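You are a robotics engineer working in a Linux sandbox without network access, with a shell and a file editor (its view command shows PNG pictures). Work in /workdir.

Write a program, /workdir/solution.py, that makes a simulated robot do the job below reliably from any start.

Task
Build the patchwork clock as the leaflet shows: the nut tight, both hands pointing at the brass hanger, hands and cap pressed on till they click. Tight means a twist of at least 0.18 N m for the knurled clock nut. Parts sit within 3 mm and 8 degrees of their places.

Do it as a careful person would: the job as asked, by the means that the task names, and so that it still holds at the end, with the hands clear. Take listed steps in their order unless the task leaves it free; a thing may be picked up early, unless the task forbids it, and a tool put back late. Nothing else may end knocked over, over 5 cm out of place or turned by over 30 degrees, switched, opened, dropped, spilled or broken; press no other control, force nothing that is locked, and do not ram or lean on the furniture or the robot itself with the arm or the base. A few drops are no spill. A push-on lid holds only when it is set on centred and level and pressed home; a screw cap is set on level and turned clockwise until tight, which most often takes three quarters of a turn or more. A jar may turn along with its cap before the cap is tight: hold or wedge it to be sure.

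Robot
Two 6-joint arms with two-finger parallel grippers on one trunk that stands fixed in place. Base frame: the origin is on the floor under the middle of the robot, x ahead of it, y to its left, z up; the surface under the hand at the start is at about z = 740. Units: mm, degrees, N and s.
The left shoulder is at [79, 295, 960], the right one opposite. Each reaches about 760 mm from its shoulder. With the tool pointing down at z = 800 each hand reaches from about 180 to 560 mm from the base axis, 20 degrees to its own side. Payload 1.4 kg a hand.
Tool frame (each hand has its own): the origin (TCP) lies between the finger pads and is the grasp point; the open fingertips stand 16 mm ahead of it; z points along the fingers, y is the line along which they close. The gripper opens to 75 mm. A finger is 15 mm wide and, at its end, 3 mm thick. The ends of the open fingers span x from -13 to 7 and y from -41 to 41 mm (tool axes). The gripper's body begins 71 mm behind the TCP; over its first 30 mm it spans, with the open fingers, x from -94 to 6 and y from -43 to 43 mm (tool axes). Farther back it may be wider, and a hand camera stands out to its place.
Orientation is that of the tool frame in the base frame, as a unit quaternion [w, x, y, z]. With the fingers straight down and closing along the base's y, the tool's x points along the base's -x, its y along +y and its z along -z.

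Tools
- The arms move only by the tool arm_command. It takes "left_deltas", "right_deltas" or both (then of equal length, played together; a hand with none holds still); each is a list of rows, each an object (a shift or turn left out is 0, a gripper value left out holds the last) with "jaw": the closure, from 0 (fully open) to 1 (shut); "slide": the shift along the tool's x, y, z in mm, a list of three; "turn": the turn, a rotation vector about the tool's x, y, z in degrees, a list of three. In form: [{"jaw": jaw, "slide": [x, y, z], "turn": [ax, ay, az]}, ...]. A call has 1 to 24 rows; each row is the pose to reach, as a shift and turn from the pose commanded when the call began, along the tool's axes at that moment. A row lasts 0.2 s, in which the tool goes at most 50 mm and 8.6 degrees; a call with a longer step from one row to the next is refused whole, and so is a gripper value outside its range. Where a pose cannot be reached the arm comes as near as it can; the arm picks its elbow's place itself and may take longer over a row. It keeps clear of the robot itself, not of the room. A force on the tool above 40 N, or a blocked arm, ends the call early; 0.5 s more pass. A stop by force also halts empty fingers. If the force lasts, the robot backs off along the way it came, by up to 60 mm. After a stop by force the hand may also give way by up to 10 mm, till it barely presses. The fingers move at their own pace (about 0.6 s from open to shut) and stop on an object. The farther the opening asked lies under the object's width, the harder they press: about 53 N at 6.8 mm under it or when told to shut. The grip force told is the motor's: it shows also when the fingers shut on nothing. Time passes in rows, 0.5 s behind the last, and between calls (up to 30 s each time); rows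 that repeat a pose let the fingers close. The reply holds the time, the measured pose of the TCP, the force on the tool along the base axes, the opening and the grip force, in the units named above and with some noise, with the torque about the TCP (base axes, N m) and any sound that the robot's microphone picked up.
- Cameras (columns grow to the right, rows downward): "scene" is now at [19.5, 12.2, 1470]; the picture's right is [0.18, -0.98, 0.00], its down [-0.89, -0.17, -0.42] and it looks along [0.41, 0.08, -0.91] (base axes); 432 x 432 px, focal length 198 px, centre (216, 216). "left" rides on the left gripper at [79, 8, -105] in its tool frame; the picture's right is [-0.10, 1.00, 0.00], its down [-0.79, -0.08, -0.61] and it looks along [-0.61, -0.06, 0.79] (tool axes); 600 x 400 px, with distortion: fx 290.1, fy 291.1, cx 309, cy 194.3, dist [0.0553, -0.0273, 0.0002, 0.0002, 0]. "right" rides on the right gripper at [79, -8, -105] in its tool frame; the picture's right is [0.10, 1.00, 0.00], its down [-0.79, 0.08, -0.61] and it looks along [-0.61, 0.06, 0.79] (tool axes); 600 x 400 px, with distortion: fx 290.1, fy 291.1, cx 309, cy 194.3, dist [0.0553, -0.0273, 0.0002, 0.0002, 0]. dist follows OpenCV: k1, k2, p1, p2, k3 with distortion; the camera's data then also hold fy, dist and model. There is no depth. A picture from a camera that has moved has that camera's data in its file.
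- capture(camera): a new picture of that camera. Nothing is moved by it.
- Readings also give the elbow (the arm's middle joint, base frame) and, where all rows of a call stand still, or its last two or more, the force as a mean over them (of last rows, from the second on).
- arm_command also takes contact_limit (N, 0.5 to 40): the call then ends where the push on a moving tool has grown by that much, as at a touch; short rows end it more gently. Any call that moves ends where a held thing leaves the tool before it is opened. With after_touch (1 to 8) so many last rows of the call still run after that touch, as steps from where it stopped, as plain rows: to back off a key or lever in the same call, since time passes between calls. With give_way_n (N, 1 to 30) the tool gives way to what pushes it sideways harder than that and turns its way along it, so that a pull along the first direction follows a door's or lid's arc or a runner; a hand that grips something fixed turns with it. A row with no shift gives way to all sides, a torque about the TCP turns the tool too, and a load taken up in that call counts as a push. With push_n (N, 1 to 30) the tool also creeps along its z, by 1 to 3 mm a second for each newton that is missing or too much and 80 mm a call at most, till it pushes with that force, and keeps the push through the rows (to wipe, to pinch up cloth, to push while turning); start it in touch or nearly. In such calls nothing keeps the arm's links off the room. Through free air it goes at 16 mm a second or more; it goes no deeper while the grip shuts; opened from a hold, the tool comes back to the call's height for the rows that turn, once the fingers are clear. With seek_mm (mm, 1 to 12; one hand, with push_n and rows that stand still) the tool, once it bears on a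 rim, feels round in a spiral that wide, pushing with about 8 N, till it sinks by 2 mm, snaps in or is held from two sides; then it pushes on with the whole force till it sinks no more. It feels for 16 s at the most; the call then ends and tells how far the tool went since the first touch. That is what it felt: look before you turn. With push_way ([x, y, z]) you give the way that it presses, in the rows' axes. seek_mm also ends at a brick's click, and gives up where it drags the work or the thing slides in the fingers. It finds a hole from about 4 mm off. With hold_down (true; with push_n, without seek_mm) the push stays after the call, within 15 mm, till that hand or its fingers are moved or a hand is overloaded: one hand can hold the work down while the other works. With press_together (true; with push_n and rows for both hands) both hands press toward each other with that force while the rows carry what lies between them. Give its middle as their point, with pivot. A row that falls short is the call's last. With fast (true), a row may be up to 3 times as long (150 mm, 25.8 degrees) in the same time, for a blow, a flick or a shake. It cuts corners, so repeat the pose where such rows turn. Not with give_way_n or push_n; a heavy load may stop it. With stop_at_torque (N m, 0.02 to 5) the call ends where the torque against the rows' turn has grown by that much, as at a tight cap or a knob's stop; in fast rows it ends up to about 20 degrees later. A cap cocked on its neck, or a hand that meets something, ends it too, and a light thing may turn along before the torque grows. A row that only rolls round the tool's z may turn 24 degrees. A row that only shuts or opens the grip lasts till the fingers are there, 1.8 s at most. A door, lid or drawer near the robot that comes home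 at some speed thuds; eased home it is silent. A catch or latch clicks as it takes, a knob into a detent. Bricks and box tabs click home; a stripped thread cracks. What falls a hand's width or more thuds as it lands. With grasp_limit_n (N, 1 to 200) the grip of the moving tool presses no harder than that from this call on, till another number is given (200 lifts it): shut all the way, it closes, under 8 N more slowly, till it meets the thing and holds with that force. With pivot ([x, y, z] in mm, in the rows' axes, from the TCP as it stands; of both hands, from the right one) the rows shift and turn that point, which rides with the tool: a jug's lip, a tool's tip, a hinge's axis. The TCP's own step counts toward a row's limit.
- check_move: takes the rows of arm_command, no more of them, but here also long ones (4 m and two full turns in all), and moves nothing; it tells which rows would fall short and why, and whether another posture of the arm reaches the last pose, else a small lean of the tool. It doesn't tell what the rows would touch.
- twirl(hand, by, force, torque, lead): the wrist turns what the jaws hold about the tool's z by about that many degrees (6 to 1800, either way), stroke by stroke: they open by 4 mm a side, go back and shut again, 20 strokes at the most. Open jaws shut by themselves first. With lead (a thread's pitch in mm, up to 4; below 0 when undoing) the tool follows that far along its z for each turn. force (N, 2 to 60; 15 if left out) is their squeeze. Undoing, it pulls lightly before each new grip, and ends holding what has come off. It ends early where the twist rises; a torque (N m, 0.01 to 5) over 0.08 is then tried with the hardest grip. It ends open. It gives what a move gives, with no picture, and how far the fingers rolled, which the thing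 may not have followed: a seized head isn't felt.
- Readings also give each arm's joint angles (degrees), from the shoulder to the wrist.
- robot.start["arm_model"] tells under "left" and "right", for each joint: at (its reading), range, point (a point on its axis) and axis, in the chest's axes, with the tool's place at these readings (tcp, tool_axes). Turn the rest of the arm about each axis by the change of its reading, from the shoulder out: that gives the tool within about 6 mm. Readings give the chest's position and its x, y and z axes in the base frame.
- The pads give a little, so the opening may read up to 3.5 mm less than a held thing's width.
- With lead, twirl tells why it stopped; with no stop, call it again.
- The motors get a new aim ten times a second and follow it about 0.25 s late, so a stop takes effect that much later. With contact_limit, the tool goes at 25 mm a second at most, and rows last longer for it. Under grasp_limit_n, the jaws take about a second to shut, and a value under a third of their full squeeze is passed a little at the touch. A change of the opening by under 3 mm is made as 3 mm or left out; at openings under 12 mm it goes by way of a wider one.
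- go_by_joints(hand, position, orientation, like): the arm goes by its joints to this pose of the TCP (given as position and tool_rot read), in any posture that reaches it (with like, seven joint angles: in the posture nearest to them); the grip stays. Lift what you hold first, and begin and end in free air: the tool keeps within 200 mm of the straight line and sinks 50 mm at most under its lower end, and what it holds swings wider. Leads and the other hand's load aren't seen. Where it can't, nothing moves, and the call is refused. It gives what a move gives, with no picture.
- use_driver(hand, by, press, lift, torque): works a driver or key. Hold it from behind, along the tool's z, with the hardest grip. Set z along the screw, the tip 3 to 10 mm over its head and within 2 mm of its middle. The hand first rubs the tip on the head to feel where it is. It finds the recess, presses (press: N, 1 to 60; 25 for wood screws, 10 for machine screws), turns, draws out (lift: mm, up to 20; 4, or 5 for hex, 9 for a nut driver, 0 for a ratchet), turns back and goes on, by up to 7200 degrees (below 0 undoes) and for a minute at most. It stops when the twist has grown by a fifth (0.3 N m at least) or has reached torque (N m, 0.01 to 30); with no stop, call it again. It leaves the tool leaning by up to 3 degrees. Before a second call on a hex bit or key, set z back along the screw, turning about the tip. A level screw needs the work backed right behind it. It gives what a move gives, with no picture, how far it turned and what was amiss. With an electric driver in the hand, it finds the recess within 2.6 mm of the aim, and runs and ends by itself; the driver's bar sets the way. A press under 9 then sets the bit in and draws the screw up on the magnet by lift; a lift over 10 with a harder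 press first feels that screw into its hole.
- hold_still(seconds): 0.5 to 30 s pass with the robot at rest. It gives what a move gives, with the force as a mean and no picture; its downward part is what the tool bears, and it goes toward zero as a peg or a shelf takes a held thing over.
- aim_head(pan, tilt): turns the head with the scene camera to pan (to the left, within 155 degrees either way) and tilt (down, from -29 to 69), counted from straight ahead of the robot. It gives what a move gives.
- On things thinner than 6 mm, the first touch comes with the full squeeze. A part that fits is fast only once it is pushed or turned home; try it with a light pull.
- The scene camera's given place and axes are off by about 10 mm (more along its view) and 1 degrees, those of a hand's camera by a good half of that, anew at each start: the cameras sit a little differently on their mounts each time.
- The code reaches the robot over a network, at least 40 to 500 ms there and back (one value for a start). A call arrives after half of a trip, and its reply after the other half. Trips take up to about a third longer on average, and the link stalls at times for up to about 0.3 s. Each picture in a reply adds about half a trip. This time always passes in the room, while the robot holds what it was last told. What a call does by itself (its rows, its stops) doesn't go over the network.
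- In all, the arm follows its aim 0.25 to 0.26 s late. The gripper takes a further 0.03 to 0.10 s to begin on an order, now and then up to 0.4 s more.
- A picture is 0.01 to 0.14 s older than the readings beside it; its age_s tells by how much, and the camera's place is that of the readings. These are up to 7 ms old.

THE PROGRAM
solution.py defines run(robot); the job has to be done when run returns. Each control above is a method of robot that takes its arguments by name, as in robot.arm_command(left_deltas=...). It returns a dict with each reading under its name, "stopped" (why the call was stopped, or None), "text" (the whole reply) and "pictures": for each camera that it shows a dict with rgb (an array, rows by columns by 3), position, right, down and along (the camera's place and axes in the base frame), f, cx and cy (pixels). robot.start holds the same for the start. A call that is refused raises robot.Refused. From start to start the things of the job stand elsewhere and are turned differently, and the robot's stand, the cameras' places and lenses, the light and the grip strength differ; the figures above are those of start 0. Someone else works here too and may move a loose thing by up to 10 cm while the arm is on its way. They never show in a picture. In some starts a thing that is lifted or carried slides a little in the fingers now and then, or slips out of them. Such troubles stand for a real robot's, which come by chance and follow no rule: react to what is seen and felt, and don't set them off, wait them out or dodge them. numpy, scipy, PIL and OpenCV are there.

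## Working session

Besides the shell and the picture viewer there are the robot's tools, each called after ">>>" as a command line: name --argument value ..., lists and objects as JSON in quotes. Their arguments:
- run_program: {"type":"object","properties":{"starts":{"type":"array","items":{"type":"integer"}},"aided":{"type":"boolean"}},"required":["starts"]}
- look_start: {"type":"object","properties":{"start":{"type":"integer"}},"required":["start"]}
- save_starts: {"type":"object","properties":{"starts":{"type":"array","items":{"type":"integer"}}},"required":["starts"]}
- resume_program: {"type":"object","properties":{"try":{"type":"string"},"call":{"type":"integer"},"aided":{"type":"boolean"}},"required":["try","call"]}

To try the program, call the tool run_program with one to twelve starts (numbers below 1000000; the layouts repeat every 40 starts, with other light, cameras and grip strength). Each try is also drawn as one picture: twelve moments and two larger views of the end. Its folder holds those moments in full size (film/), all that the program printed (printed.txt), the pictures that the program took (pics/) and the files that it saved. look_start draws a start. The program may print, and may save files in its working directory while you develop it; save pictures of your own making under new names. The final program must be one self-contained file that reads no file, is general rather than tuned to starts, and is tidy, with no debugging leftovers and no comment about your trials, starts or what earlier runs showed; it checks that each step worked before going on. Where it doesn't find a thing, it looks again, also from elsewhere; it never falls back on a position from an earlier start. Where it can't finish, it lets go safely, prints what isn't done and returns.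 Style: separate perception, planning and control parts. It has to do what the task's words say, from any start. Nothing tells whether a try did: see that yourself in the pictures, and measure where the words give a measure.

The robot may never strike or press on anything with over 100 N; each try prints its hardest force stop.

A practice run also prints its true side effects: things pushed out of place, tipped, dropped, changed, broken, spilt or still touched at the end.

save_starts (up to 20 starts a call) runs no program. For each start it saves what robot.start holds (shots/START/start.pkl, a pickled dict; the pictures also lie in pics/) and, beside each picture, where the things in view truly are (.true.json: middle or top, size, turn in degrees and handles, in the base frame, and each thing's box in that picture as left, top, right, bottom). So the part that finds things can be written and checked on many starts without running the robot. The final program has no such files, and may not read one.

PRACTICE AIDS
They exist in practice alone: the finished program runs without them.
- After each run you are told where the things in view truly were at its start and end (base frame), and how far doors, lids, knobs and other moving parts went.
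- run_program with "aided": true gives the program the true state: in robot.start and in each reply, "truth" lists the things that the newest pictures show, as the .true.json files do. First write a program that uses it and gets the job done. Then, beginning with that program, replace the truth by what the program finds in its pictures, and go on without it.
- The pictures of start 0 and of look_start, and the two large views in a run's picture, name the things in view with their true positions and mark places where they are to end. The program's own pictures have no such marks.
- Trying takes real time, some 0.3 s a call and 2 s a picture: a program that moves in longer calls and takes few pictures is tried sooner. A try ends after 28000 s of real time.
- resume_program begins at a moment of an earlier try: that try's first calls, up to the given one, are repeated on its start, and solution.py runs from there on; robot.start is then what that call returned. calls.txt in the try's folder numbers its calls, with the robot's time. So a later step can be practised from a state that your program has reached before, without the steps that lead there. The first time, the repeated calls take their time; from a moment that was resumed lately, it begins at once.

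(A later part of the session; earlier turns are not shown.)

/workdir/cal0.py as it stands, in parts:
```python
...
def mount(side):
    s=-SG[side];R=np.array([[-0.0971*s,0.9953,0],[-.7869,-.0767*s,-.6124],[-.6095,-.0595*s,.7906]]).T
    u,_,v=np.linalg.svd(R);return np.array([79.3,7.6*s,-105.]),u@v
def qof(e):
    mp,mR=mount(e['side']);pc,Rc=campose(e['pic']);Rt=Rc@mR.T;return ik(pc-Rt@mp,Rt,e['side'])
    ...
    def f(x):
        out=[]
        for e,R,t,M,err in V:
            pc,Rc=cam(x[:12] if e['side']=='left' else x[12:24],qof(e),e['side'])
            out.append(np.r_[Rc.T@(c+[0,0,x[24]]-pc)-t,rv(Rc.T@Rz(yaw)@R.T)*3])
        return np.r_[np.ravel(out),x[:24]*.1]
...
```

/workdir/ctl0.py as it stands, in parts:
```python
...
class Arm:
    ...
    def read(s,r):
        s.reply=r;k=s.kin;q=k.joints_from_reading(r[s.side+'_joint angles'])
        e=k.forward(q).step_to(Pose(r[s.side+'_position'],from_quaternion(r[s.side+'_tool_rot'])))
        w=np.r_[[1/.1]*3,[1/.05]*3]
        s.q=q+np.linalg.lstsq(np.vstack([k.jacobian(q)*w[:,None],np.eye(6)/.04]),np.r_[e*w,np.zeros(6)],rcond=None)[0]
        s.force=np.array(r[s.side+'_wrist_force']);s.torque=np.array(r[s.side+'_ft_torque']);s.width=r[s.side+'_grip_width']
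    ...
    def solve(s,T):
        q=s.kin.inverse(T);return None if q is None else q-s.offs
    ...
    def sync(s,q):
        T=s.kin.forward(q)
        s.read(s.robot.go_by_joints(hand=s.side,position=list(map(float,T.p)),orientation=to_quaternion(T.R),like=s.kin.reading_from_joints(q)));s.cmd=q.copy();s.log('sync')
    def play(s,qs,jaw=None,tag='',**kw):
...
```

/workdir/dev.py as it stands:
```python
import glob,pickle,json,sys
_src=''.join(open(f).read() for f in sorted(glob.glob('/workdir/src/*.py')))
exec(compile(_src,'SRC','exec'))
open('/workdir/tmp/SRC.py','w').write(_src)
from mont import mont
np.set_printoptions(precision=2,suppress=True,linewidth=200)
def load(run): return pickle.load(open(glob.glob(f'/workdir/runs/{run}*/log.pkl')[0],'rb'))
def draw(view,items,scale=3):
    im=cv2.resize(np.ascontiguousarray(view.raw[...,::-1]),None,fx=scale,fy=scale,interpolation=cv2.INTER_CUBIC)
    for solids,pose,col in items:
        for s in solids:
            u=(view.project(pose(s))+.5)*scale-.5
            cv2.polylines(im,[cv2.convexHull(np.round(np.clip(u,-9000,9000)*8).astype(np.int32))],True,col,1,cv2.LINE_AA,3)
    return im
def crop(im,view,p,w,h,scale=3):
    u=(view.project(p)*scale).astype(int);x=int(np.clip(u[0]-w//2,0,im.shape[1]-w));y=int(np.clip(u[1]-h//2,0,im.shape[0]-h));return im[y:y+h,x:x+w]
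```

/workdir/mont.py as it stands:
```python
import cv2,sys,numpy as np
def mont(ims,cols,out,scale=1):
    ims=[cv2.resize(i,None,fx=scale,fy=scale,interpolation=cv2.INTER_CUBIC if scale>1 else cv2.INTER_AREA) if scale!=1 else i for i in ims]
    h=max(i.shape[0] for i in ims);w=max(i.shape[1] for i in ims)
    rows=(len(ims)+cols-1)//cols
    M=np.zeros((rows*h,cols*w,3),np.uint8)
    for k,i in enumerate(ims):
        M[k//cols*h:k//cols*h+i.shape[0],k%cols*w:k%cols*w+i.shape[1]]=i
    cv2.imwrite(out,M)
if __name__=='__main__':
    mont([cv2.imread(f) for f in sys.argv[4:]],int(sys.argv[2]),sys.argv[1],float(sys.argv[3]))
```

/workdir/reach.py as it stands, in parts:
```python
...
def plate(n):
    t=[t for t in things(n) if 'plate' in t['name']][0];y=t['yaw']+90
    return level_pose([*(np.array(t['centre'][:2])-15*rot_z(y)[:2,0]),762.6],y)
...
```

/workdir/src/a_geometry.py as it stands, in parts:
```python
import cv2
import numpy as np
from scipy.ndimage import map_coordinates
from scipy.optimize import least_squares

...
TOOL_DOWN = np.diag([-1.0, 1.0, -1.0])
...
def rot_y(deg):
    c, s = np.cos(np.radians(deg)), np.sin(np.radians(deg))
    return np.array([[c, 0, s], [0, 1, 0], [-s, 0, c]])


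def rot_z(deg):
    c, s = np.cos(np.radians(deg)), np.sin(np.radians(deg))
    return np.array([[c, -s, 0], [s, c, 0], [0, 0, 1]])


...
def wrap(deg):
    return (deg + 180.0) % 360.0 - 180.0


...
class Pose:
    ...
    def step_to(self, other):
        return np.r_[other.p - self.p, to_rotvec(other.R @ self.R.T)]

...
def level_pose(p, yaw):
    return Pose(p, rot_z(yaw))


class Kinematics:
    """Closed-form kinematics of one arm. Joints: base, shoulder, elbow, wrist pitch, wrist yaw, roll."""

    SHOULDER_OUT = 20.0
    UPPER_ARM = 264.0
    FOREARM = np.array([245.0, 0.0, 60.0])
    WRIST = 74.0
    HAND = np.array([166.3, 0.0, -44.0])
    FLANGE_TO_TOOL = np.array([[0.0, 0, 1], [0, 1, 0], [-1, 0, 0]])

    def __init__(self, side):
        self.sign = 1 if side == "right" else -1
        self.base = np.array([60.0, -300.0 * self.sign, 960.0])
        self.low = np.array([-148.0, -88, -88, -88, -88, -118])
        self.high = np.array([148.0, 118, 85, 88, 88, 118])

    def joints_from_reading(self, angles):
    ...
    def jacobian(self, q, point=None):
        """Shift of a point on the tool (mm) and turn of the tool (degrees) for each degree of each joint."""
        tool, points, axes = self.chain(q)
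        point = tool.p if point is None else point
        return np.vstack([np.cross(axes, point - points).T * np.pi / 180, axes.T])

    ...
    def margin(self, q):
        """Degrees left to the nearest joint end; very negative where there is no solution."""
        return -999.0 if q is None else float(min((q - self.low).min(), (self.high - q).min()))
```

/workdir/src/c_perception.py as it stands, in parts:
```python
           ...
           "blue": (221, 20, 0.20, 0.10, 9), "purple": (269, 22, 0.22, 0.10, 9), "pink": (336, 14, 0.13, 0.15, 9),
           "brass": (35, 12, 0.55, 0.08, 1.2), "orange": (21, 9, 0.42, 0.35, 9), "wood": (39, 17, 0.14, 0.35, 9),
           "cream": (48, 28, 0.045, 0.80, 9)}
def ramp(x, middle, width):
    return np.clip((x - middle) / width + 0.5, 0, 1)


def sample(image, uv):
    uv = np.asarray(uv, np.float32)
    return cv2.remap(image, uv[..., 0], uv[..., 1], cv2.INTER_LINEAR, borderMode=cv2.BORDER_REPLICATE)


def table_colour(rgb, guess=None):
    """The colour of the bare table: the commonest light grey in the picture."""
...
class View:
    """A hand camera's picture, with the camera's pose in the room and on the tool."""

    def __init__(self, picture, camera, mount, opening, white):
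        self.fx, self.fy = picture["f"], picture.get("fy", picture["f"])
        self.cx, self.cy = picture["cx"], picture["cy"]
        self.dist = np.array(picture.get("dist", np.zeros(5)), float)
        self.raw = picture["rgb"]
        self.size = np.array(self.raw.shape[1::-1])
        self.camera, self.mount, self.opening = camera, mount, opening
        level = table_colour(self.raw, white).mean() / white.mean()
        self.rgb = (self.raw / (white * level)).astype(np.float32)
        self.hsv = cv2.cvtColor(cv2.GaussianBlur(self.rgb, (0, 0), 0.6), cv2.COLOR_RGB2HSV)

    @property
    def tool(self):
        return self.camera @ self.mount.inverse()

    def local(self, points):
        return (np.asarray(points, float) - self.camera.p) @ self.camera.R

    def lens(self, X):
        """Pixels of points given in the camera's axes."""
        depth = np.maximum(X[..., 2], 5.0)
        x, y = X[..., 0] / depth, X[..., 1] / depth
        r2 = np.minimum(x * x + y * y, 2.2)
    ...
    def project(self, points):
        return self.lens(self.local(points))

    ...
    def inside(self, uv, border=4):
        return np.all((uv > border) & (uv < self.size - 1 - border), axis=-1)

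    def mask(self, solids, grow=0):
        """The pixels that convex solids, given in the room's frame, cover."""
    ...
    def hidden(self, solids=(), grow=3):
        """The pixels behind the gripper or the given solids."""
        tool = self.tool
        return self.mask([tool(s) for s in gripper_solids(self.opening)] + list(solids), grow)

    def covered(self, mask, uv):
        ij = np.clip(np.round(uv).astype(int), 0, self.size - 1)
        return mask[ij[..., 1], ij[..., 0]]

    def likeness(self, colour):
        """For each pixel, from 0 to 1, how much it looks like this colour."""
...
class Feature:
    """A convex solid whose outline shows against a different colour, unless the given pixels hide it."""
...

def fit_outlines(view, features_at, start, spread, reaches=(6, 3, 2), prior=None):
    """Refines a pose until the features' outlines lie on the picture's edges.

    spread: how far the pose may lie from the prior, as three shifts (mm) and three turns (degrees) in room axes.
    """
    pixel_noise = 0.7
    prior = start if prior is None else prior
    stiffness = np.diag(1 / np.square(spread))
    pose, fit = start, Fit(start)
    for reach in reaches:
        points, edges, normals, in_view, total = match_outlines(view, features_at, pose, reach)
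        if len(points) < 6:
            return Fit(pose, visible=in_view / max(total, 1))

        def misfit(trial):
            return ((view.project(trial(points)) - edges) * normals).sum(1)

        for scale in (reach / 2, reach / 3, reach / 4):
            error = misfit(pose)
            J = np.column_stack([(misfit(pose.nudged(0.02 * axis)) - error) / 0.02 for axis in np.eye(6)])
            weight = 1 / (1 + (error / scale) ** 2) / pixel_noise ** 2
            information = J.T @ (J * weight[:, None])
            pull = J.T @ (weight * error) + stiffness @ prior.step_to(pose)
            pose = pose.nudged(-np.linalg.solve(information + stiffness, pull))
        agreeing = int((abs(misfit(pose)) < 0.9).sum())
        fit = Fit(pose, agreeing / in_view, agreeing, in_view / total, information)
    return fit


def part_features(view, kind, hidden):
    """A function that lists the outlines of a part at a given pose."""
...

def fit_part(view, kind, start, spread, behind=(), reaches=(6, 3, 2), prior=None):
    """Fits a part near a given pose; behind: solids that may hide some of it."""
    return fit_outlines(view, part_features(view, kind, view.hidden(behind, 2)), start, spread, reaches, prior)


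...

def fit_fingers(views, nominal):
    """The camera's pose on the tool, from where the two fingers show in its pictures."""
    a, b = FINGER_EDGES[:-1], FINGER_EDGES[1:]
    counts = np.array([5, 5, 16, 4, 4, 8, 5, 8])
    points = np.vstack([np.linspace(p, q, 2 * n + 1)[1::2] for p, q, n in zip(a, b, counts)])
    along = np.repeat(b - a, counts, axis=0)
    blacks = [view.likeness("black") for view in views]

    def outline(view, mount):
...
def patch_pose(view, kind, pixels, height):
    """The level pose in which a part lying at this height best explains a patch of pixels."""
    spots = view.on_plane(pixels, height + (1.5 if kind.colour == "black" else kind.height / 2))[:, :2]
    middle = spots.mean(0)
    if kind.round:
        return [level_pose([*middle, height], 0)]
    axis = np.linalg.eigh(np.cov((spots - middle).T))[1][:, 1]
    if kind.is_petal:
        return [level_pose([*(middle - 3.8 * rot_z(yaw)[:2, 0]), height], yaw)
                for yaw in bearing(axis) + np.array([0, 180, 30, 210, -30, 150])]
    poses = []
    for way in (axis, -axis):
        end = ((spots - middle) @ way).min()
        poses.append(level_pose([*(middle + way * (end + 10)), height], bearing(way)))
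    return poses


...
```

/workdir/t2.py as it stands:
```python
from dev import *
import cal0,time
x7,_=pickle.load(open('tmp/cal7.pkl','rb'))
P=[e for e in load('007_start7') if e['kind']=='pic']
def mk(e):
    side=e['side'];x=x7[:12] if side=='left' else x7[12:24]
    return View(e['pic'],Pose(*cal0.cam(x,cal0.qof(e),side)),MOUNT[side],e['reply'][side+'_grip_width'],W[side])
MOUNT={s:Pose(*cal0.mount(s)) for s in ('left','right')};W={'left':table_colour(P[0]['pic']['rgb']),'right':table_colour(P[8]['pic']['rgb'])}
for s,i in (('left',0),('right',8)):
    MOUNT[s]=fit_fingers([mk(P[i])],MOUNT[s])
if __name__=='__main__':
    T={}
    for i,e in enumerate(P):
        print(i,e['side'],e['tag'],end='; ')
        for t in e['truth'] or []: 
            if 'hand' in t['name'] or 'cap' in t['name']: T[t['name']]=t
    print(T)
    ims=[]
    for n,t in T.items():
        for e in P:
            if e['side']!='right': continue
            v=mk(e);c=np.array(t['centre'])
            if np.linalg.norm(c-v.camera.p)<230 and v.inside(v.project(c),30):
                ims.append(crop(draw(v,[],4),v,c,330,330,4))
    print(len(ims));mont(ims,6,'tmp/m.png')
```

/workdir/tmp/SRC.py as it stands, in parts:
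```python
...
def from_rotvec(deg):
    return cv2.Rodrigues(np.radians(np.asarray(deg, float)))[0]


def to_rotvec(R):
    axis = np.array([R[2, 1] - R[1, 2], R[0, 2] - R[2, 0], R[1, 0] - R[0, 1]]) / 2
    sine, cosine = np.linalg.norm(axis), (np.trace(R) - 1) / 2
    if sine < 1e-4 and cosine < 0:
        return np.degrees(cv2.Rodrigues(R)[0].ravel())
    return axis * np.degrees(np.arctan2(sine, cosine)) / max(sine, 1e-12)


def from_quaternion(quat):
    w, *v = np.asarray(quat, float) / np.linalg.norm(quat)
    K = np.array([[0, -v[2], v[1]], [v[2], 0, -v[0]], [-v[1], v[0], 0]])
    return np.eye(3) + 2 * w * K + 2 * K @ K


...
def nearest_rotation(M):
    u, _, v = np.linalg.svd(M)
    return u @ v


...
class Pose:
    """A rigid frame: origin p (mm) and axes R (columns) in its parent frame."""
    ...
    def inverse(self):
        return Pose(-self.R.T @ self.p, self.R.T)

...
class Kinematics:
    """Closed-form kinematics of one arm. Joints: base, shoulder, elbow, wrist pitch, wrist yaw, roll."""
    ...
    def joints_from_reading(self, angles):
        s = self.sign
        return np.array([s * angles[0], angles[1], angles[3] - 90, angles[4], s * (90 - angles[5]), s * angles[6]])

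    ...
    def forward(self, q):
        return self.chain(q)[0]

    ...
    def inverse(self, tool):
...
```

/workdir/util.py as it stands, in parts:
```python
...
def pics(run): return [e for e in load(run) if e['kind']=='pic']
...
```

View /workdir/tmp/m.png

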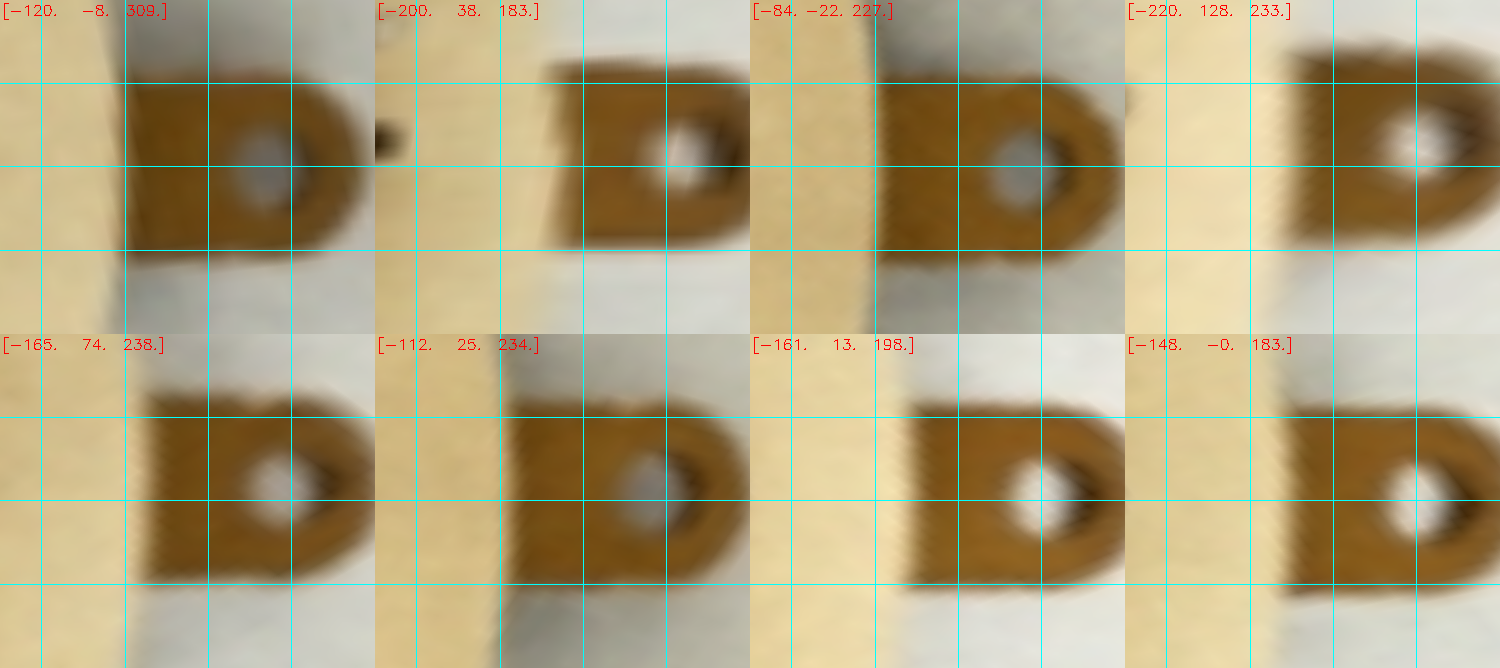

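```bash
cd /workdir; python - <<'E'
from t2 import *
for e in [e for e in load('008_start7') if e['kind']=='pic']+P[16:40:2]:
    k=Kinematics(e['side']);r=e['reply'];s=e['side']
    q=k.joints_from_reading(r[s+'_joint angles'])
    print(e['tag'],k.forward(cal0.qof(e)).p-r[s+'_position'],cal0.qof(e)-e.get('q',q))
print({k:v for k,v in e['pic'].items() if k!='rgb'})
print(r.keys())
for e in load('008_start7')[2:5]: print({k:v for k,v in e['reply'].items() if k.startswith('left') or k in('text',)})
E
```

```text
x [-0.48 -0.73  0.3 ] [-0.12 -0.09  0.08  0.04  0.1  -0.11]
pre [-0.31 -0.47  0.17] [-0.14 -0.   -0.01  0.05  0.1  -0.13]
at [-0.14 -0.74 -0.01] [-0.17  0.01 -0.01 -0.01  0.07 -0.14]
grip [-0.58 -0.55  0.18] [-0.15 -0.07  0.08  0.01  0.08 -0.12]
held [-1.05 -0.47  0.34] [-0.16 -0.   -0.03  0.25  0.07 -0.19]
show [-0.72 -0.45  0.42] [-0.07  0.09  0.13 -0.88  0.16  0.44]
show [-0.22 -0.61 -0.13] [-0.1   0.03  0.17 -0.52  0.22  0.16]
show [-0.01 -0.6  -0.01] [-0.13  0.01  0.05  0.26  0.15 -0.52]
show [-0.09  0.02 -0.52] [-0.03  0.06  0.12 -0.02  0.19 -0.16]
med [-0.15 -0.46  0.35] [-0.15 -0.11  0.11 -0.01  0.15 -0.09]
med [-0.29 -0.41  0.44] [-0.1  -0.27  0.2  -0.1   0.12 -0.03]
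nut [-0.44 -0.55 -0.11] [-0.07 -0.05  0.08  0.01  0.04 -0.15]
nut [-0.09 -0.27  0.29] [-0.06 -0.13  0.11  0.03  0.06 -0.07]
petal [-0.1  -0.83  0.23] [-0.18 -0.09  0.11 -0.07  0.14 -0.17]
petal [-0.41 -0.43 -0.03] [-0.08 -0.14  0.11 -0.1   0.08 -0.06]
shaft [-0.09 -0.86  0.47] [-0.18  0.02 -0.16  0.11  0.14 -0.06]
shaft [-0.2  -0.94 -0.04] [-0.11 -0.05  0.02 -0.06  0.04 -0.16]
shaft [-0.36 -0.72  0.05] [-0.15  0.14 -0.2   0.09  0.12 -0.17]
hour [-0.3  -0.72 -0.82] [-0.15  0.05  0.21 -0.26  0.02 -0.2 ]
hour [ 1.96  1.65 -1.33] [-0.04 -0.06  0.16 -0.92  0.07 -0.17]
min [ 0.42 -0.56 -0.32] [-0.27  0.21  0.13 -0.41  0.21 -0.2 ]
{'position': array([ 220.8, -190. ,  898.8]), 'right': array([0.77, 0.37, 0.52]), 'down': array([-0.15, -0.69,  0.71]), 'along': array([ 0.63, -0.62, -0.47]), 'f': 290.1, 'cx': 309.0, 'cy': 194.3, 'fy': 291.1, 'dist': array([ 0.06, -0.03,  0.  ,  0.  ,  0.  ]), 'model': 'radial', 'age_s': 0.029}
dict_keys(['stopped', 'text', 'clock', 'left_position', 'left_tool_rot', 'left_wrist_force', 'left_mean force', 'left_ft_torque', 'left_grip_width', 'left_gripper_force', 'left_joint angles', 'left_elbow', 'right_position', 'right_tool_rot', 'right_wrist_force', 'right_mean force', 'right_ft_torque', 'right_grip_width', 'right_gripper_force', 'right_joint angles', 'right_elbow', "right joints allow a turn about the tool's z of", 'chest position', 'chest axes', 'head pan, tilt', 'truth'])
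{'text': "clock: 4.8\nleft_position: [474.3, 273.3, 903.0]\nleft_tool_rot: [-0.013, -0.04, 0.999, -0.015]\nleft_wrist_force: [-8.8, 0.8, -2.3]\nleft_mean force: [-7.43, 0.64, -2.13]\nleft_ft_torque: [0.03, 0.0, 0.02]\nleft_grip_width: 0.0\nleft_gripper_force: 41.1\nleft_joint angles: [2.2, 46.7, 0.0, 56.9, 77.8, 88.1, 6.8]\nleft_elbow: [272.0, 291.9, 1140.8]\nright_position: [276.5, -400.8, 935.4]\nright_tool_rot: [-0.017, 0.006, 1.0, 0.011]\nright_wrist_force: [4.7, -1.6, 1.6]\nright_mean force: [5.07, -1.28, 1.52]\nright_ft_torque: [0.0, 0.06, -0.07]\nright_grip_width: 75.1\nright_gripper_force: 0.0\nright_joint angles: [-21.6, 4.8, 0.0, 110.3, 67.3, 89.5, -20.8]\nright_elbow: [99.0, -314.9, 1223.1]\nleft joints allow a turn about the tool's z of: [130.0, -110.0]\nchest position: [-0.1, 0.0, 960.1]\nchest axes: [[1.0, 0.0, 0.0], [0.0, 1.0, 0.0], [0.0, 0.0, 1.0]]\nhead pan, tilt: [10.5, 65.6]", 'left_position': [474.3, 273.3, 903.0], 'left_tool_rot': [-0.013, -0.04, 0.999, -0.015], 'left_wrist_force': [-8.8, 0.8, -2.3], 'left_mean force': [-7.43, 0.64, -2.13], 'left_ft_torque': [0.03, 0.0, 0.02], 'left_grip_width': 0.0, 'left_gripper_force': 41.1, 'left_joint angles': [2.2, 46.7, 0.0, 56.9, 77.8, 88.1, 6.8], 'left_elbow': [272.0, 291.9, 1140.8], "left joints allow a turn about the tool's z of": [130.0, -110.0]}
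{'text': "clock: 7.5\nleft_position: [476.9, 270.6, 772.1]\nleft_tool_rot: [-0.01, -0.037, 0.999, -0.021]\nleft_wrist_force: [0.0, 0.0, 2.6]\nleft_ft_torque: [0.09, 0.08, 0.05]\nleft_grip_width: 0.0\nleft_gripper_force: 41.4\nleft_joint angles: [2.4, 54.5, 0.0, 73.2, 53.3, 87.6, 6.6]\nleft_elbow: [295.0, 290.0, 1113.2]\nright_position: [276.4, -400.8, 935.3]\nright_tool_rot: [-0.017, 0.006, 1.0, 0.011]\nright_wrist_force: [4.6, -0.9, 1.3]\nright_ft_torque: [-0.06, 0.09, -0.04]\nright_grip_width: 75.1\nright_gripper_force: 0.0\nright_joint angles: [-21.6, 4.8, 0.0, 110.3, 67.3, 89.5, -20.8]\nright_elbow: [99.0, -314.9, 1223.1]\nleft joints allow a turn about the tool's z of: [130.0, -110.0]\nchest position: [-0.1, 0.0, 960.1]\nchest axes: [[1.0, 0.0, 0.0], [0.0, 1.0, 0.0], [0.0, 0.0, 1.0]]\nhead pan, tilt: [10.5, 65.6]", 'left_position': [476.9, 270.6, 772.1], 'left_tool_rot': [-0.01, -0.037, 0.999, -0.021], 'left_wrist_force': [0.0, 0.0, 2.6], 'left_ft_torque': [0.09, 0.08, 0.05], 'left_grip_width': 0.0, 'left_gripper_force': 41.4, 'left_joint angles': [2.4, 54.5, 0.0, 73.2, 53.3, 87.6, 6.6], 'left_elbow': [295.0, 290.0, 1113.2], "left joints allow a turn about the tool's z of": [130.0, -110.0]}
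{'text': "clock: 8.8\nleft_position: [479.1, 270.6, 761.4]\nleft_tool_rot: [-0.007, -0.032, 0.999, -0.022]\nleft_wrist_force: [0.3, 0.6, 2.5]\nleft_mean force: [0.41, 0.54, 2.04]\nleft_ft_torque: [0.09, 0.07, 0.05]\nleft_grip_width: 0.0\nleft_gripper_force: 40.6\nleft_joint angles: [2.4, 55.8, 0.0, 73.2, 51.7, 87.4, 6.0]\nleft_elbow: [297.9, 290.1, 1108.2]\nright_position: [276.3, -400.8, 935.3]\nright_tool_rot: [-0.017, 0.006, 1.0, 0.011]\nright_wrist_force: [3.8, -1.7, 1.4]\nright_mean force: [4.51, -1.42, 1.04]\nright_ft_torque: [-0.01, 0.12, -0.05]\nright_grip_width: 75.1\nright_gripper_force: 0.0\nright_joint angles: [-21.6, 4.8, 0.0, 110.3, 67.3, 89.5, -20.8]\nright_elbow: [99.0, -314.9, 1223.1]\nleft joints allow a turn about the tool's z of: [120.0, -110.0]\nchest position: [-0.1, 0.0, 960.1]\nchest axes: [[1.0, 0.0, 0.0], [0.0, 1.0, 0.0], [0.0, 0.0, 1.0]]\nhead pan, tilt: [10.5, 65.6]", 'left_position': [479.1, 270.6, 761.4], 'left_tool_rot': [-0.007, -0.032, 0.999, -0.022], 'left_wrist_force': [0.3, 0.6, 2.5], 'left_mean force': [0.41, 0.54, 2.04], 'left_ft_torque': [0.09, 0.07, 0.05], 'left_grip_width': 0.0, 'left_gripper_force': 40.6, 'left_joint angles': [2.4, 55.8, 0.0, 73.2, 51.7, 87.4, 6.0], 'left_elbow': [297.9, 290.1, 1108.2], "left joints allow a turn about the tool's z of": [120.0, -110.0]}
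```

```bash
cd /workdir; python - <<'E'
from dev import *
np.set_printoptions(precision=4)
for s in ('left','right'):
    M=[];k=Kinematics(s)
    for n in range(20):
        S=pickle.load(open(f'shots/{n}/start.pkl','rb'));p=S['pictures'][s]
        T=Pose(S[s+'_position'],from_quaternion(S[s+'_tool_rot']))
        C=Pose(p['position'],nearest_rotation(np.c_[p['right'],p['down'],p['along']]))
        m=T.inverse()@C;M.append(np.r_[m.p,to_rotvec(m.R)])
    M=np.array(M);print(s,M.mean(0),M.std(0));print(from_rotvec(M.mean(0)[3:]).T)
print({k:v for k,v in p.items() if k!='rgb'})
E
```

```text
left [  79.2402    7.7376 -105.0792  -28.4617  -31.3178   91.7376] [0.7006 0.5442 0.203  0.0846 0.0875 0.0638]
[[-0.0967  0.9953 -0.0005]
 [-0.7872 -0.0768 -0.6118]
 [-0.609  -0.0588  0.791 ]]
right [  79.1701   -7.7102 -104.5843  -30.5701  -27.6836   81.1143] [0.4531 0.3035 0.1657 0.0741 0.0773 0.0555]
[[ 0.0974  0.9952 -0.0005]
 [-0.7873  0.0768 -0.6118]
 [-0.6089  0.06    0.791 ]]
{'position': array([ 216.7, -412.5, 1072.1]), 'right': array([-0.0872,  0.9962,  0.0031]), 'down': array([0.7997, 0.0681, 0.5965]), 'along': array([ 0.594 ,  0.0545, -0.8026]), 'f': 290.1, 'cx': 309.0, 'cy': 194.3, 'fy': 291.1, 'dist': array([ 0.0553, -0.0273,  0.0002,  0.0002,  0.    ]), 'model': 'radial', 'age_s': 0.038}
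```

```bash
cd /workdir; cat >> src/a_geometry.py <<'E'

    def nearest(self, tool, point, seed):
        """Joints for this pose; where it is out of reach, the tool leans so that the point on it keeps its place."""
        q = self.inverse(tool)
        if self.comfortable(q):
            return q
        q, weight = np.array(seed, float), np.array([1, 1, 1, 0.15, 0.15, 0.15])
        low, high = np.maximum(self.low + 4, [-999, -999, self.STRETCHED, -999, -999, -999]), self.high - 4
        for _ in range(25):
            now = self.forward(q)
            error = np.r_[tool(point) - now(point), to_rotvec(tool.R @ now.R.T)] * weight
            J = self.jacobian(q, now(point)) * weight[:, None]
            pull = J.T @ error
            J[:, ((q <= low) & (pull < 0)) | ((q >= high) & (pull > 0))] = 0
            q = np.clip(q + np.clip(np.linalg.solve(J.T @ J + 0.01 * np.eye(6), J.T @ error), -8, 8), low, high)
        return q

    def comfortable(self, q):
        return self.margin(q) >= 4 and q[2] >= self.STRETCHED
E
python - <<'E'
import re
p='/workdir/src/a_geometry.py';s=open(p).read()
s=s.replace("    FLANGE_TO_TOOL = np.array","    STRETCHED = -62.0\n    FLANGE_TO_TOOL = np.array")
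s=s.replace("import cv2\nimport numpy as np\nfrom scipy.ndimage import map_coordinates\n","import cv2\nimport numpy as np\n")
open(p,'w').write(s)
E
cat > src/b_shapes.py <<'E'


# ======================================================================== the kit and the gripper


def prism(outline, bottom, top):
    outline = np.asarray(outline, float)
    return np.vstack([np.c_[outline, np.full(len(outline), float(z))] for z in (bottom, top)])


def mirrored(half):
    return list(half) + [(x, -y) for x, y in reversed(half) if y]


def circle(radius, corners=24):
    a = np.arange(corners) * 2 * np.pi / corners
    return radius * np.c_[np.cos(a), np.sin(a)]


def cylinder(radius, bottom, top, corners=24):
    return prism(circle(radius, corners), bottom, top)


class Kind:
    """A sort of part, as convex solids. Its frame lies in its underside, x toward a wide end or a point."""

    def __init__(self, name, colour, solids, hole=0.0, count=1):
        self.name, self.colour, self.solids, self.hole, self.count = name, colour, solids, hole, count
        points = np.vstack(solids)
        self.height = float(points[:, 2].max())
        self.radius = float(np.hypot(points[:, 0], points[:, 1]).max())
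        self.is_petal, self.is_hand = name.endswith("petal"), name.endswith("hand")
        self.is_round = not (self.is_petal or self.is_hand)

    def at(self, pose):
        return [pose(solid) for solid in self.solids]


PETAL_OUTLINE = np.array(mirrored([(-29.2, 5.75), (18.55, 18.5), (23.2, 16.75), (27.0, 11.6), (29.2, 3.8)]))
PETAL_BODY = np.vstack([prism(PETAL_OUTLINE, 0, 10.5), prism(0.4 * PETAL_OUTLINE, 11.5, 12)])
PETAL_COLOURS = ("red", "yellow", "green", "blue", "purple", "pink")
PETALS = [Kind(colour + " petal", colour, [PETAL_BODY], count=2) for colour in PETAL_COLOURS]
HUB = cylinder(9.0, 0, 6.2)
MEDALLION = Kind("medallion", "cream", [cylinder(28.0, 0, 8, 36)], hole=5.3)
NUT = Kind("nut", "brass", [cylinder(12.6, 0, 8)], hole=5.2)
HOUR_HAND = Kind("hour hand", "black", [HUB, prism(mirrored([(7, 3.05), (35, 6), (50, 0)]), 0.6, 2)])
MINUTE_HAND = Kind("minute hand", "black", [HUB, prism(mirrored([(7, 3.0), (53.3, 4), (76, 0)]), 0.6, 2)])
CAP = Kind("cap", "orange", [np.vstack([cylinder(7.3, 0, 8), cylinder(3.6, 9.2, 9.5, 12)])])
KINDS = [*PETALS, MEDALLION, NUT, HOUR_HAND, MINUTE_HAND, CAP]

# The plate's frame lies in its face, at the shaft, with x toward the hanger.
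TABLE_HEIGHT = 740.0
FACE_HEIGHT = TABLE_HEIGHT + 22.6
PLATE_RADIUS = 94.0
PLATE_DISC = cylinder(PLATE_RADIUS, -7.5, 0, 96)
HANGER = prism(mirrored([(90, 11), (113, 11), (118.5, 9.5), (122.5, 5.5), (124, 0)]), -5, -2)
RIB_HEIGHT = 5.3
RIBS = [prism(mirrored([(47.5, 2), (67, 2)]), 0, RIB_HEIGHT) @ rot_z(-30 * hour).T for hour in range(12)]
PETAL_SEATS = [level_pose(rot_z(-30 * hour)[:, 0] * 53.5, -30 * hour) for hour in range(12)]
SLEEVE = cylinder(4.9, 0, 27, 16)
SHAFT = [SLEEVE, cylinder(3.25, 27, 36.5, 12), cylinder(2.25, 36.5, 45.5, 8), cylinder(1.2, 45.5, 51.5, 8)]
SHAFT_HEIGHT = 51.5

# One finger in tool axes, y counted from its pad: the edges that the hand camera sees, and its bulk.
FINGER_EDGES = np.array([[5.64, 17.05, -34.5], [5.61, 12.05, -22.5], [5.45, 7.67, -11.6], [5.44, 2.73, 15.86],
                         [4.54, 0.34, 16.03], [-5.62, 0.28, 15.94], [-18.41, 0.25, 1.66], [-28.4, 0.92, -9.5],
                         [-49.51, 2.18, -34.5]])
FINGER_SOLIDS = [np.array([[5.5, 0, 16], [5.5, 2.8, 16], [-5.6, 0, 16], [-5.6, 2.8, 16],
                           [5.5, 0, -11.6], [5.5, 7.7, -11.6], [-30, 0, -11.6], [-30, 7.7, -11.6]]),
                 np.array([[5.5, 0, -11.6], [5.5, 7.7, -11.6], [-30, 0, -11.6], [-30, 7.7, -11.6],
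                           [6, 0, -72], [6, 34, -62], [6, 34, -72], [-82, 0, -72], [-82, 24, -72]])]
PAD_OUTLINE = np.array([[5.5, 0, -11.6], [5.5, 0, 16], [-5.6, 0, 16], [-30, 0, -11.6]])
PALM = prism(mirrored([(-94, 48), (10, 48)]), -100, -63)
CAMERA_BODY = np.array([[x, y, z] for y in (-30, 30) for x, z in ((62, -118), (96, -92), (110, -110), (76, -136))])
FINGERTIP = np.array([0.0, 0.0, 16.0])
FULL_OPENING = 75.0


def finger_points(points, opening):
    """The given points of a finger, for both fingers, in tool axes."""
    return [(points + [0, opening / 2, 0]) * [1, side, 1] for side in (-1, 1)]


def gripper_solids(opening):
    return [PALM] + [solid for piece in FINGER_SOLIDS for solid in finger_points(piece, opening)]


def filled(solid, steps):
    """Points on the straight lines between all corners of a convex solid."""
    a, b = np.triu_indices(len(solid), 1)
    points = np.linspace(solid[a], solid[b], steps).reshape(-1, 3)
    return np.unique(np.round(points / 1.5), axis=0) * 1.5


FINGER_CLOUD = np.vstack([FINGER_SOLIDS[0], filled(FINGER_SOLIDS[0], 7), filled(FINGER_SOLIDS[1], 7)])
BODY_CLOUD = np.vstack([filled(PALM, 5), filled(CAMERA_BODY, 4)])


def gripper_cloud(opening):
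    return np.vstack([BODY_CLOUD, *finger_points(FINGER_CLOUD, opening)])
E
python - <<'E'
p='/workdir/src/c_perception.py';s=open(p).read()
s=s.replace('"orange": (21, 9, 0.42, 0.35, 9)','"orange": (19, 10, 0.45, 0.08, 9)')
s=s.replace('''def fit_outlines(view, features_at, start, spread, reaches=(6, 3, 2), prior=None):
    """Refines a pose until the features' outlines lie on the picture's edges.

    spread: how far the pose may lie from the prior, as three shifts (mm) and three turns (degrees) in room axes.
    """
    pixel_noise = 0.7
    prior = start if prior is None else prior
    stiffness = np.diag(1 / np.square(spread))
''','''def fit_outlines(view, features_at, start, spread, reaches=(6, 3, 2), axes=np.eye(3)):
    """Refines a pose until the features' outlines lie on the picture's edges.

    spread: how far it may lie from the start, as three shifts (mm) and three turns (degrees) along the axes.
    """
    pixel_noise = 0.7
    both = np.kron(np.eye(2), axes)
    stiffness = both @ np.diag(1 / np.square(spread)) @ both.T
''').replace("stiffness @ prior.step_to(pose)","stiffness @ start.step_to(pose)")
a=s.index("def fit_part(view");b=s.index("def fit_fingers")
s=s[:a]+'''def fit_part(view, kind, start, spread, behind=(), reaches=(6, 3, 2), axes=np.eye(3)):
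    """Fits a part near a given pose; behind: solids that may hide some of it."""
    return fit_outlines(view, part_features(view, kind, view.hidden(behind, 2)), start, spread, reaches, axes)


def fit_plate(view, start, spread, built=(), others=(), reaches=(6, 3, 2)):
    """Fits the plate by its rim, hanger, bare ribs and seated petals.

    built: the kinds and seats of the parts on it; others: solids in the room that may hide some of it.
    """
    petals = [(kind, seat) for kind, seat in built if kind.is_petal]
    petals.sort(key=lambda petal: np.linalg.norm(start(petal[1].p) - view.camera.p))
    middle = SHAFT + [solid for kind, seat in built if not kind.is_petal for solid in kind.at(seat)]
    like = {colour: view.likeness(colour) for colour in {"wood", "dark", "brass"} | {k.colour for k, _ in petals}}

    def features_at(pose):
        hidden = view.hidden([pose(solid) for solid in middle] + list(others))
        features = []
        for kind, seat in petals:
            features.append(Feature(seat(PETAL_BODY), like[kind.colour], hidden, 5))
            hidden = hidden | view.mask([pose(seat(PETAL_BODY))], 2)
        return features + [Feature(rib, like["dark"], hidden) for rib in RIBS] + [
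            Feature(PLATE_DISC, like["wood"], hidden | view.mask([pose(HANGER)], 3), 5),
            Feature(HANGER, like["brass"], hidden | view.mask([pose(PLATE_DISC)], 3), 4)]
    return fit_outlines(view, features_at, start, spread, reaches)


def find_plate(view, around, reach, built=()):
    """Looks for the plate within reach of a point: a coloured disc on the bare table, then its turn."""
    cell, hidden = 4.0, view.hidden()
    steps = np.arange(-reach - 120, reach + 121, cell)
    grid = np.stack(np.meshgrid(around[0] + steps, around[1] + steps, [FACE_HEIGHT], indexing="ij"), -1)[:, :, 0]

    def evidence(image, points):
        uv = view.project(points)
        seen = view.inside(uv) & ~view.covered(hidden, uv)
        return (2 * sample(image, uv.reshape(-1, uv.shape[-2], 2)).reshape(seen.shape) - 1) * seen

    radius = np.hypot(*np.meshgrid(*[np.arange(-120, 121, cell)] * 2))
    pattern = ((radius > 35) & (radius < 90)) - 1.3 * ((radius > 101) & (radius < 120))
    scores = cv2.matchTemplate(evidence(ramp(view.hsv[..., 1], 0.14, 0.08), grid).astype(np.float32),
                               pattern.astype(np.float32), cv2.TM_CCORR) / abs(pattern).sum()
    marks = [("brass", np.array([[x, y, -2] for x in (103, 110, 117) for y in (-7, 7)]))]
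    for rib, seat in zip(RIBS, PETAL_SEATS):
        seated = [kind.colour for kind, place in built if place is seat]
        marks.append((seated[0], seat([[0, 0, 11], [15, 0, 11]])) if seated
                     else ("dark", seat([[-1, 0, 4], [9, 0, 4]])))
    like = {colour: cv2.GaussianBlur(view.likeness(colour), (0, 0), 1.5) for colour, _ in marks}
    shifts = np.array([[x, y, 0] for x in range(-9, 10, 3) for y in range(-9, 10, 3)])
    turns = np.array([rot_z(yaw) for yaw in range(0, 360, 3)])
    best = None
    for _ in range(3):
        row, column = np.unravel_index(scores.argmax(), scores.shape)
        if scores[row, column] < 0.25:
            break
        scores[max(row - 15, 0):row + 15, max(column - 15, 0):column + 15] = -1
        middles = grid[row + 30, column + 30] + shifts
        votes = sum(evidence(like[colour], middles[:, None, None] + points @ turns.transpose(0, 2, 1)).sum(2)
                    for colour, points in marks)
        shift, turn = np.unravel_index(votes.argmax(), votes.shape)
        fit = fit_plate(view, Pose(middles[shift], turns[turn]), [20, 20, 20, 5, 5, 5], built, (), (8, 5, 3, 2))
        if fit.agreement > 0.55 and fit.visible > 0.3 and (best is None or fit.points > best.points):
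            best = fit
    return best


def hanger_votes(view, plate):
    """For each of the twelve hours of a plate's pose, how much brass shows beyond the rim."""
    points = np.array([[x, y, -2] for x in (104, 109, 114, 119) for y in (-7, 7)])
    uv = view.project(plate(np.array([points @ seat.R.T for seat in PETAL_SEATS])))
    seen = view.inside(uv) & ~view.covered(view.hidden([plate(PLATE_DISC)]), uv)
    return ((2 * sample(view.likeness("brass"), uv) - 1) * seen).mean(1)


'''+s[b:]
s=s.replace("kind.round","kind.is_round")
s+='''

def calibrate(arms, sightings, plate):
    """Each arm's joint offsets and the plate's pose, from (arm, view, fit) sightings of the level plate."""
    arm_noise = np.diag(np.square([0.6, 0.6, 0.6, 0.12, 0.12, 0.12]))
    terms = []
    for arm, view, fit in sightings:
        lever = np.eye(6)
        lever[:3, 3:] = np.radians(np.cross(np.eye(3), fit.pose.p - view.camera.p).T)
        noise = np.linalg.inv(fit.information + 1e-3 * np.eye(6)) * 4 + lever @ arm_noise @ lever.T
        terms.append((arm, view.reading, view.tool.inverse() @ fit.pose, np.linalg.inv(np.linalg.cholesky(noise))))

    def misfit(x):
        level = level_pose([x[0], x[1], FACE_HEIGHT], x[2])
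        offsets = dict(zip(arms, x[3:].reshape(-1, 6)))
        return np.concatenate([weight @ level.step_to(arm.kin.forward(reading + offsets[arm]) @ seen)
                               for arm, reading, seen, weight in terms] + [x[3:] / 2.0])
    x = least_squares(misfit, np.r_[plate.p[:2], plate.yaw, np.zeros(6 * len(arms))], loss="soft_l1", f_scale=2).x
    return x[3:].reshape(-1, 6), level_pose([x[0], x[1], FACE_HEIGHT], x[2])
'''
s=s.replace('''    def __init__(self, picture, camera, mount, opening, white):''','''    def __init__(self, picture, reading, tool, mount, opening, white):''')
s=s.replace('''        self.camera, self.mount, self.opening = camera, mount, opening
''','''        self.reading, self.opening = reading, opening
        self.place(tool, mount)
''').replace('''    @property
    def tool(self):
        return self.camera @ self.mount.inverse()
''','''    def place(self, tool, mount):
        self.tool, self.camera = tool, tool @ mount
''').replace('''        tool = self.tool
        return self.mask([tool(s) for s in''','''        return self.mask([self.tool(s) for s in''').replace("with the camera's pose in the room and on the tool.","with the joint readings and the poses of the tool and the camera.")
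open(p,'w').write(s)
E
cat > t6.py <<'E'
from dev import *
import cal0,time,fitplate
class A:
    def __init__(s,side): s.side=side;s.kin=Kinematics(side);s.mount=Pose(*cal0.mount(side));s.off=np.zeros(6)
arms={s:A(s) for s in('left','right')}
P=[e for e in load('007_start7') if e['kind']=='pic']
W={'left':table_colour(P[0]['pic']['rgb']),'right':table_colour(P[8]['pic']['rgb'])}
def mk(e):
    a=arms[e['side']];q=cal0.qof(e);return View(e['pic'],q,a.kin.forward(q+a.off),a.mount,e['reply'][a.side+'_grip_width'],W[a.side])
for s,i in (('left',0),('right',8)): t=time.time();arms[s].mount=fit_fingers([mk(P[i])],arms[s].mount);print(time.time()-t)
E=fitplate.pics('004_start7')[:24]+[e for e in P if e['tag'] in('shaft','plate')]
S=[];pl=level_pose([380,75,762.6],0)
for e in E:
    v=mk(e);t=time.time();f=find_plate(v,[450,50],200)
    if f is None: print('none');continue
    print('%.2f %d %.2f'%(f.agreement,f.points,f.visible),pl.step_to(f.pose),'%.1f'%(time.time()-t),hanger_votes(v,f.pose)[:3]);
    k=round(wrap(f.pose.yaw)/30);f.pose=f.pose@level_pose([0,0,0],-30*k);S.append((arms[e['side']],v,f))
for sub in (S,S[:24:4]+S[-8:-2]):
    offs,p=calibrate(list(arms.values()),sub,pl);print(offs,p.p,p.yaw)
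    R=np.array([p.step_to(a.kin.forward(v.reading+offs[int(a.side=='right')])@v.tool.inverse()@f.pose) for a,v,f in S]);print(R[:-8].std(0),R[:-8].mean(0),R[-8:].std(0),R[-8:].mean(0))
E
python t6.py
```

```text
0.5303990840911865
0.5181949138641357
0.98 353 0.93 [-7.52 -4.06 -1.49 -2.09  2.8   1.99] 0.2 [ 0.89 -1.   -1.  ]
1.00 305 0.83 [-8.92 -2.93 -0.15 -1.41  2.34  3.39] 0.2 [ 0.77 -1.   -1.  ]
0.98 344 0.80 [ -4.7   -2.99  -1.69   2.74   4.21 152.1 ] 0.1 [ 0. -1. -1.]
0.99 302 0.58 [-1.49 -2.85  2.6  -2.32  2.5   3.33] 0.1 [ 0.89 -1.   -0.88]
0.98 274 0.90 [ -6.01  -0.69  -5.76  -3.74   0.46 -87.74] 0.1 [-0.12 -1.   -1.  ]
0.98 325 0.81 [-6.8  -0.73 -3.82  0.43  3.75 92.91] 0.2 [ 0. -1. -1.]
0.99 316 0.66 [-3.41 -4.25  3.66 -2.41  2.97  2.9 ] 0.4 [ 0.84 -1.   -1.  ]
0.98 331 0.72 [-2.52 -3.11  1.83 -2.94  2.74  1.83] 0.3 [ 0.72 -1.   -0.5 ]
0.96 323 0.61 [-6.38 -1.21 -3.11  0.19  3.54 92.6 ] 0.5 [ 0. -1. -1.]
1.00 379 0.78 [-6.32 -3.03  2.2  -1.46  2.65  3.47] 0.2 [ 0.9  -1.   -0.62]
0.98 356 0.83 [-4.64 -3.28 -0.76 -2.17  2.24  2.84] 0.2 [ 0.72 -1.   -1.  ]
0.98 351 0.83 [ -4.12  -3.81   1.56   1.62   4.55 121.69] 0.3 [-0.12 -0.38 -1.  ]
1.00 331 0.93 [-4.04 -4.64  3.34 -2.56  2.98  1.86] 0.2 [ 0.24 -0.75 -0.5 ]
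0.99 344 0.73 [  -2.89   -3.2     3.61   -4.81   -4.73 -178.36] 0.2 [ 0. -1. -1.]
1.00 350 0.88 [-7.96 -0.84 -4.12 -1.54  2.31  2.87] 0.2 [ 0.84 -1.   -1.  ]
0.89 302 0.82 [  -4.73   -1.67   -5.94   -4.41   -4.27 -178.46] 0.3 [-0.37 -1.   -1.  ]
0.99 341 0.96 [-5.84 -0.   -3.41 -1.77  2.71  2.72] 0.2 [ 0.88 -1.   -1.  ]
0.98 314 0.85 [-5.2  -3.31 -4.79  0.41  4.22 91.21] 0.2 [ 0.   -0.62 -1.  ]
0.99 342 0.94 [-7.37  1.29 -7.2  -1.8   2.62  2.33] 0.2 [ 0.88 -1.   -1.  ]
0.99 317 0.89 [-7.05 -2.    1.22 -1.68  2.64  3.83] 0.2 [ 0.83 -1.   -1.  ]
0.93 337 0.86 [-6.81 -2.87  3.63 -1.37  2.33  3.61] 0.2 [ 1. -1. -1.]
1.00 329 0.85 [-5.37 -5.24  2.33 -2.45  3.04  2.71] 0.2 [ 0.7 -1.  -1. ]
0.96 370 0.81 [-5.59 -4.73 -0.13 -0.71  3.76 61.55] 0.2 [ 0.   -1.    0.65]
0.97 298 0.78 [  -2.67   -5.35    4.95   -4.81   -1.34 -118.12] 0.2 [-0.12  0.    0.  ]
0.97 292 0.52 [-6.47 -5.34 -0.79 -2.43  2.83  1.95] 0.2 [ 0.77 -1.   -1.  ]
1.00 341 0.67 [-4.21 -2.32  0.36 -1.77  2.12  3.34] 0.2 [ 0.85 -0.75 -1.  ]
0.99 365 0.72 [-2.72 -3.36  3.18 -1.99  2.75  3.45] 0.2 [ 0.93 -1.   -1.  ]
0.96 363 0.69 [-2.08 -2.    2.37 -1.81  1.92  3.43] 0.3 [ 0.95 -1.   -0.25]
0.84 326 0.78 [-9.03  4.53 -4.53 -1.4   1.57  3.25] 0.2 [ 0. -1. -1.]
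1.00 461 0.82 [-1.23 -3.2   1.39 -0.15  2.49 -0.59] 0.2 [ 0.89 -1.    0.  ]
0.94 367 0.84 [ 0.72 -3.11 -5.33 -0.46  2.03 -0.5 ] 0.2 [0. 0. 0.]
0.69 308 0.83 [ 0.4  -4.08 -0.91 -0.48  1.92 -0.65] 0.2 [0.9 0.  0. ]
1.00 436 0.84 [-0.63 -4.51  0.77 -0.    2.62 -0.78] 0.2 [ 0.82 -1.   -1.  ]
0.92 327 0.85 [ -0.59  -2.47  -4.4   -1.98   1.36 -90.37] 0.4 [ 0. -1. -1.]
0.95 349 0.81 [  3.4   -4.83  -3.99  -1.26   1.59 -60.78] 0.3 [ 0.    0.   -0.38]
0.95 353 0.86 [ 1.62 -4.77 -5.63 -0.5   2.02 -0.69] 0.2 [0. 0. 0.]
0.68 298 0.78 [ -1.35  -5.33   0.14  -1.62   1.51 -60.77] 0.2 [ 0. -1. -1.]
[[-0.58 -0.4   0.59 -1.28  2.39  2.85]
 [ 0.91  0.04  0.43 -2.09 -1.14 -0.53]] [383.73  78.72 762.6 ] 0.20900636302831335
[0.71 0.83 0.47 0.15 0.21 0.16] [-0.12  0.05  0.04 -0.08  0.06 -0.02] [0.77 0.83 1.13 0.17 0.17 0.23] [-0.09 -0.04  0.21  0.12  0.19  0.06]
[[-0.77 -0.01  0.17 -1.24  2.4   2.57]
 [ 0.66 -0.3   0.92 -2.24 -1.12 -0.76]] [384.2   76.18 762.6 ] 0.24487792475746015
[0.77 0.98 0.57 0.17 0.22 0.16] [ 0.06  0.47 -0.09 -0.15  0.11  0.01] [0.78 0.8  1.05 0.14 0.18 0.24] [ 0.02 -0.15  0.32  0.07  0.14 -0.01]
```

```bash
cd /workdir; cat > probe.py <<'E'
def run_(robot):
    L=Arm(robot,'left',[0]*6)
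    L.sync(L.solve(Pose([380,300,900],rot_y(-15)@TOOL_DOWN)));L.read(robot.hold_still(seconds=2))
    for j,sp in ((1,1.5),(2,2),(3,1),(3,4),(4,1),(4,4),(5,2),(5,7)):
        for sg in (-1,1):
            e=np.eye(6)[j]*sg*sp;c=L.cmd.copy()
            L.play([c+e*(i+1) for i in range(8)]);R=[(L.reply['clock'],L.q[j])]
            for t in (.5,.5,2): L.read(robot.hold_still(seconds=t));R.append((L.reply['clock'],L.q[j]))
            R=np.array(R);print(j,sg*sp,R[:,0]-R[0,0],(L.cmd[j]-R[:,1])*sg)
E
cat src/a_geometry.py ctl0.py probe.py > solution.py
```

```text
(no output)
```

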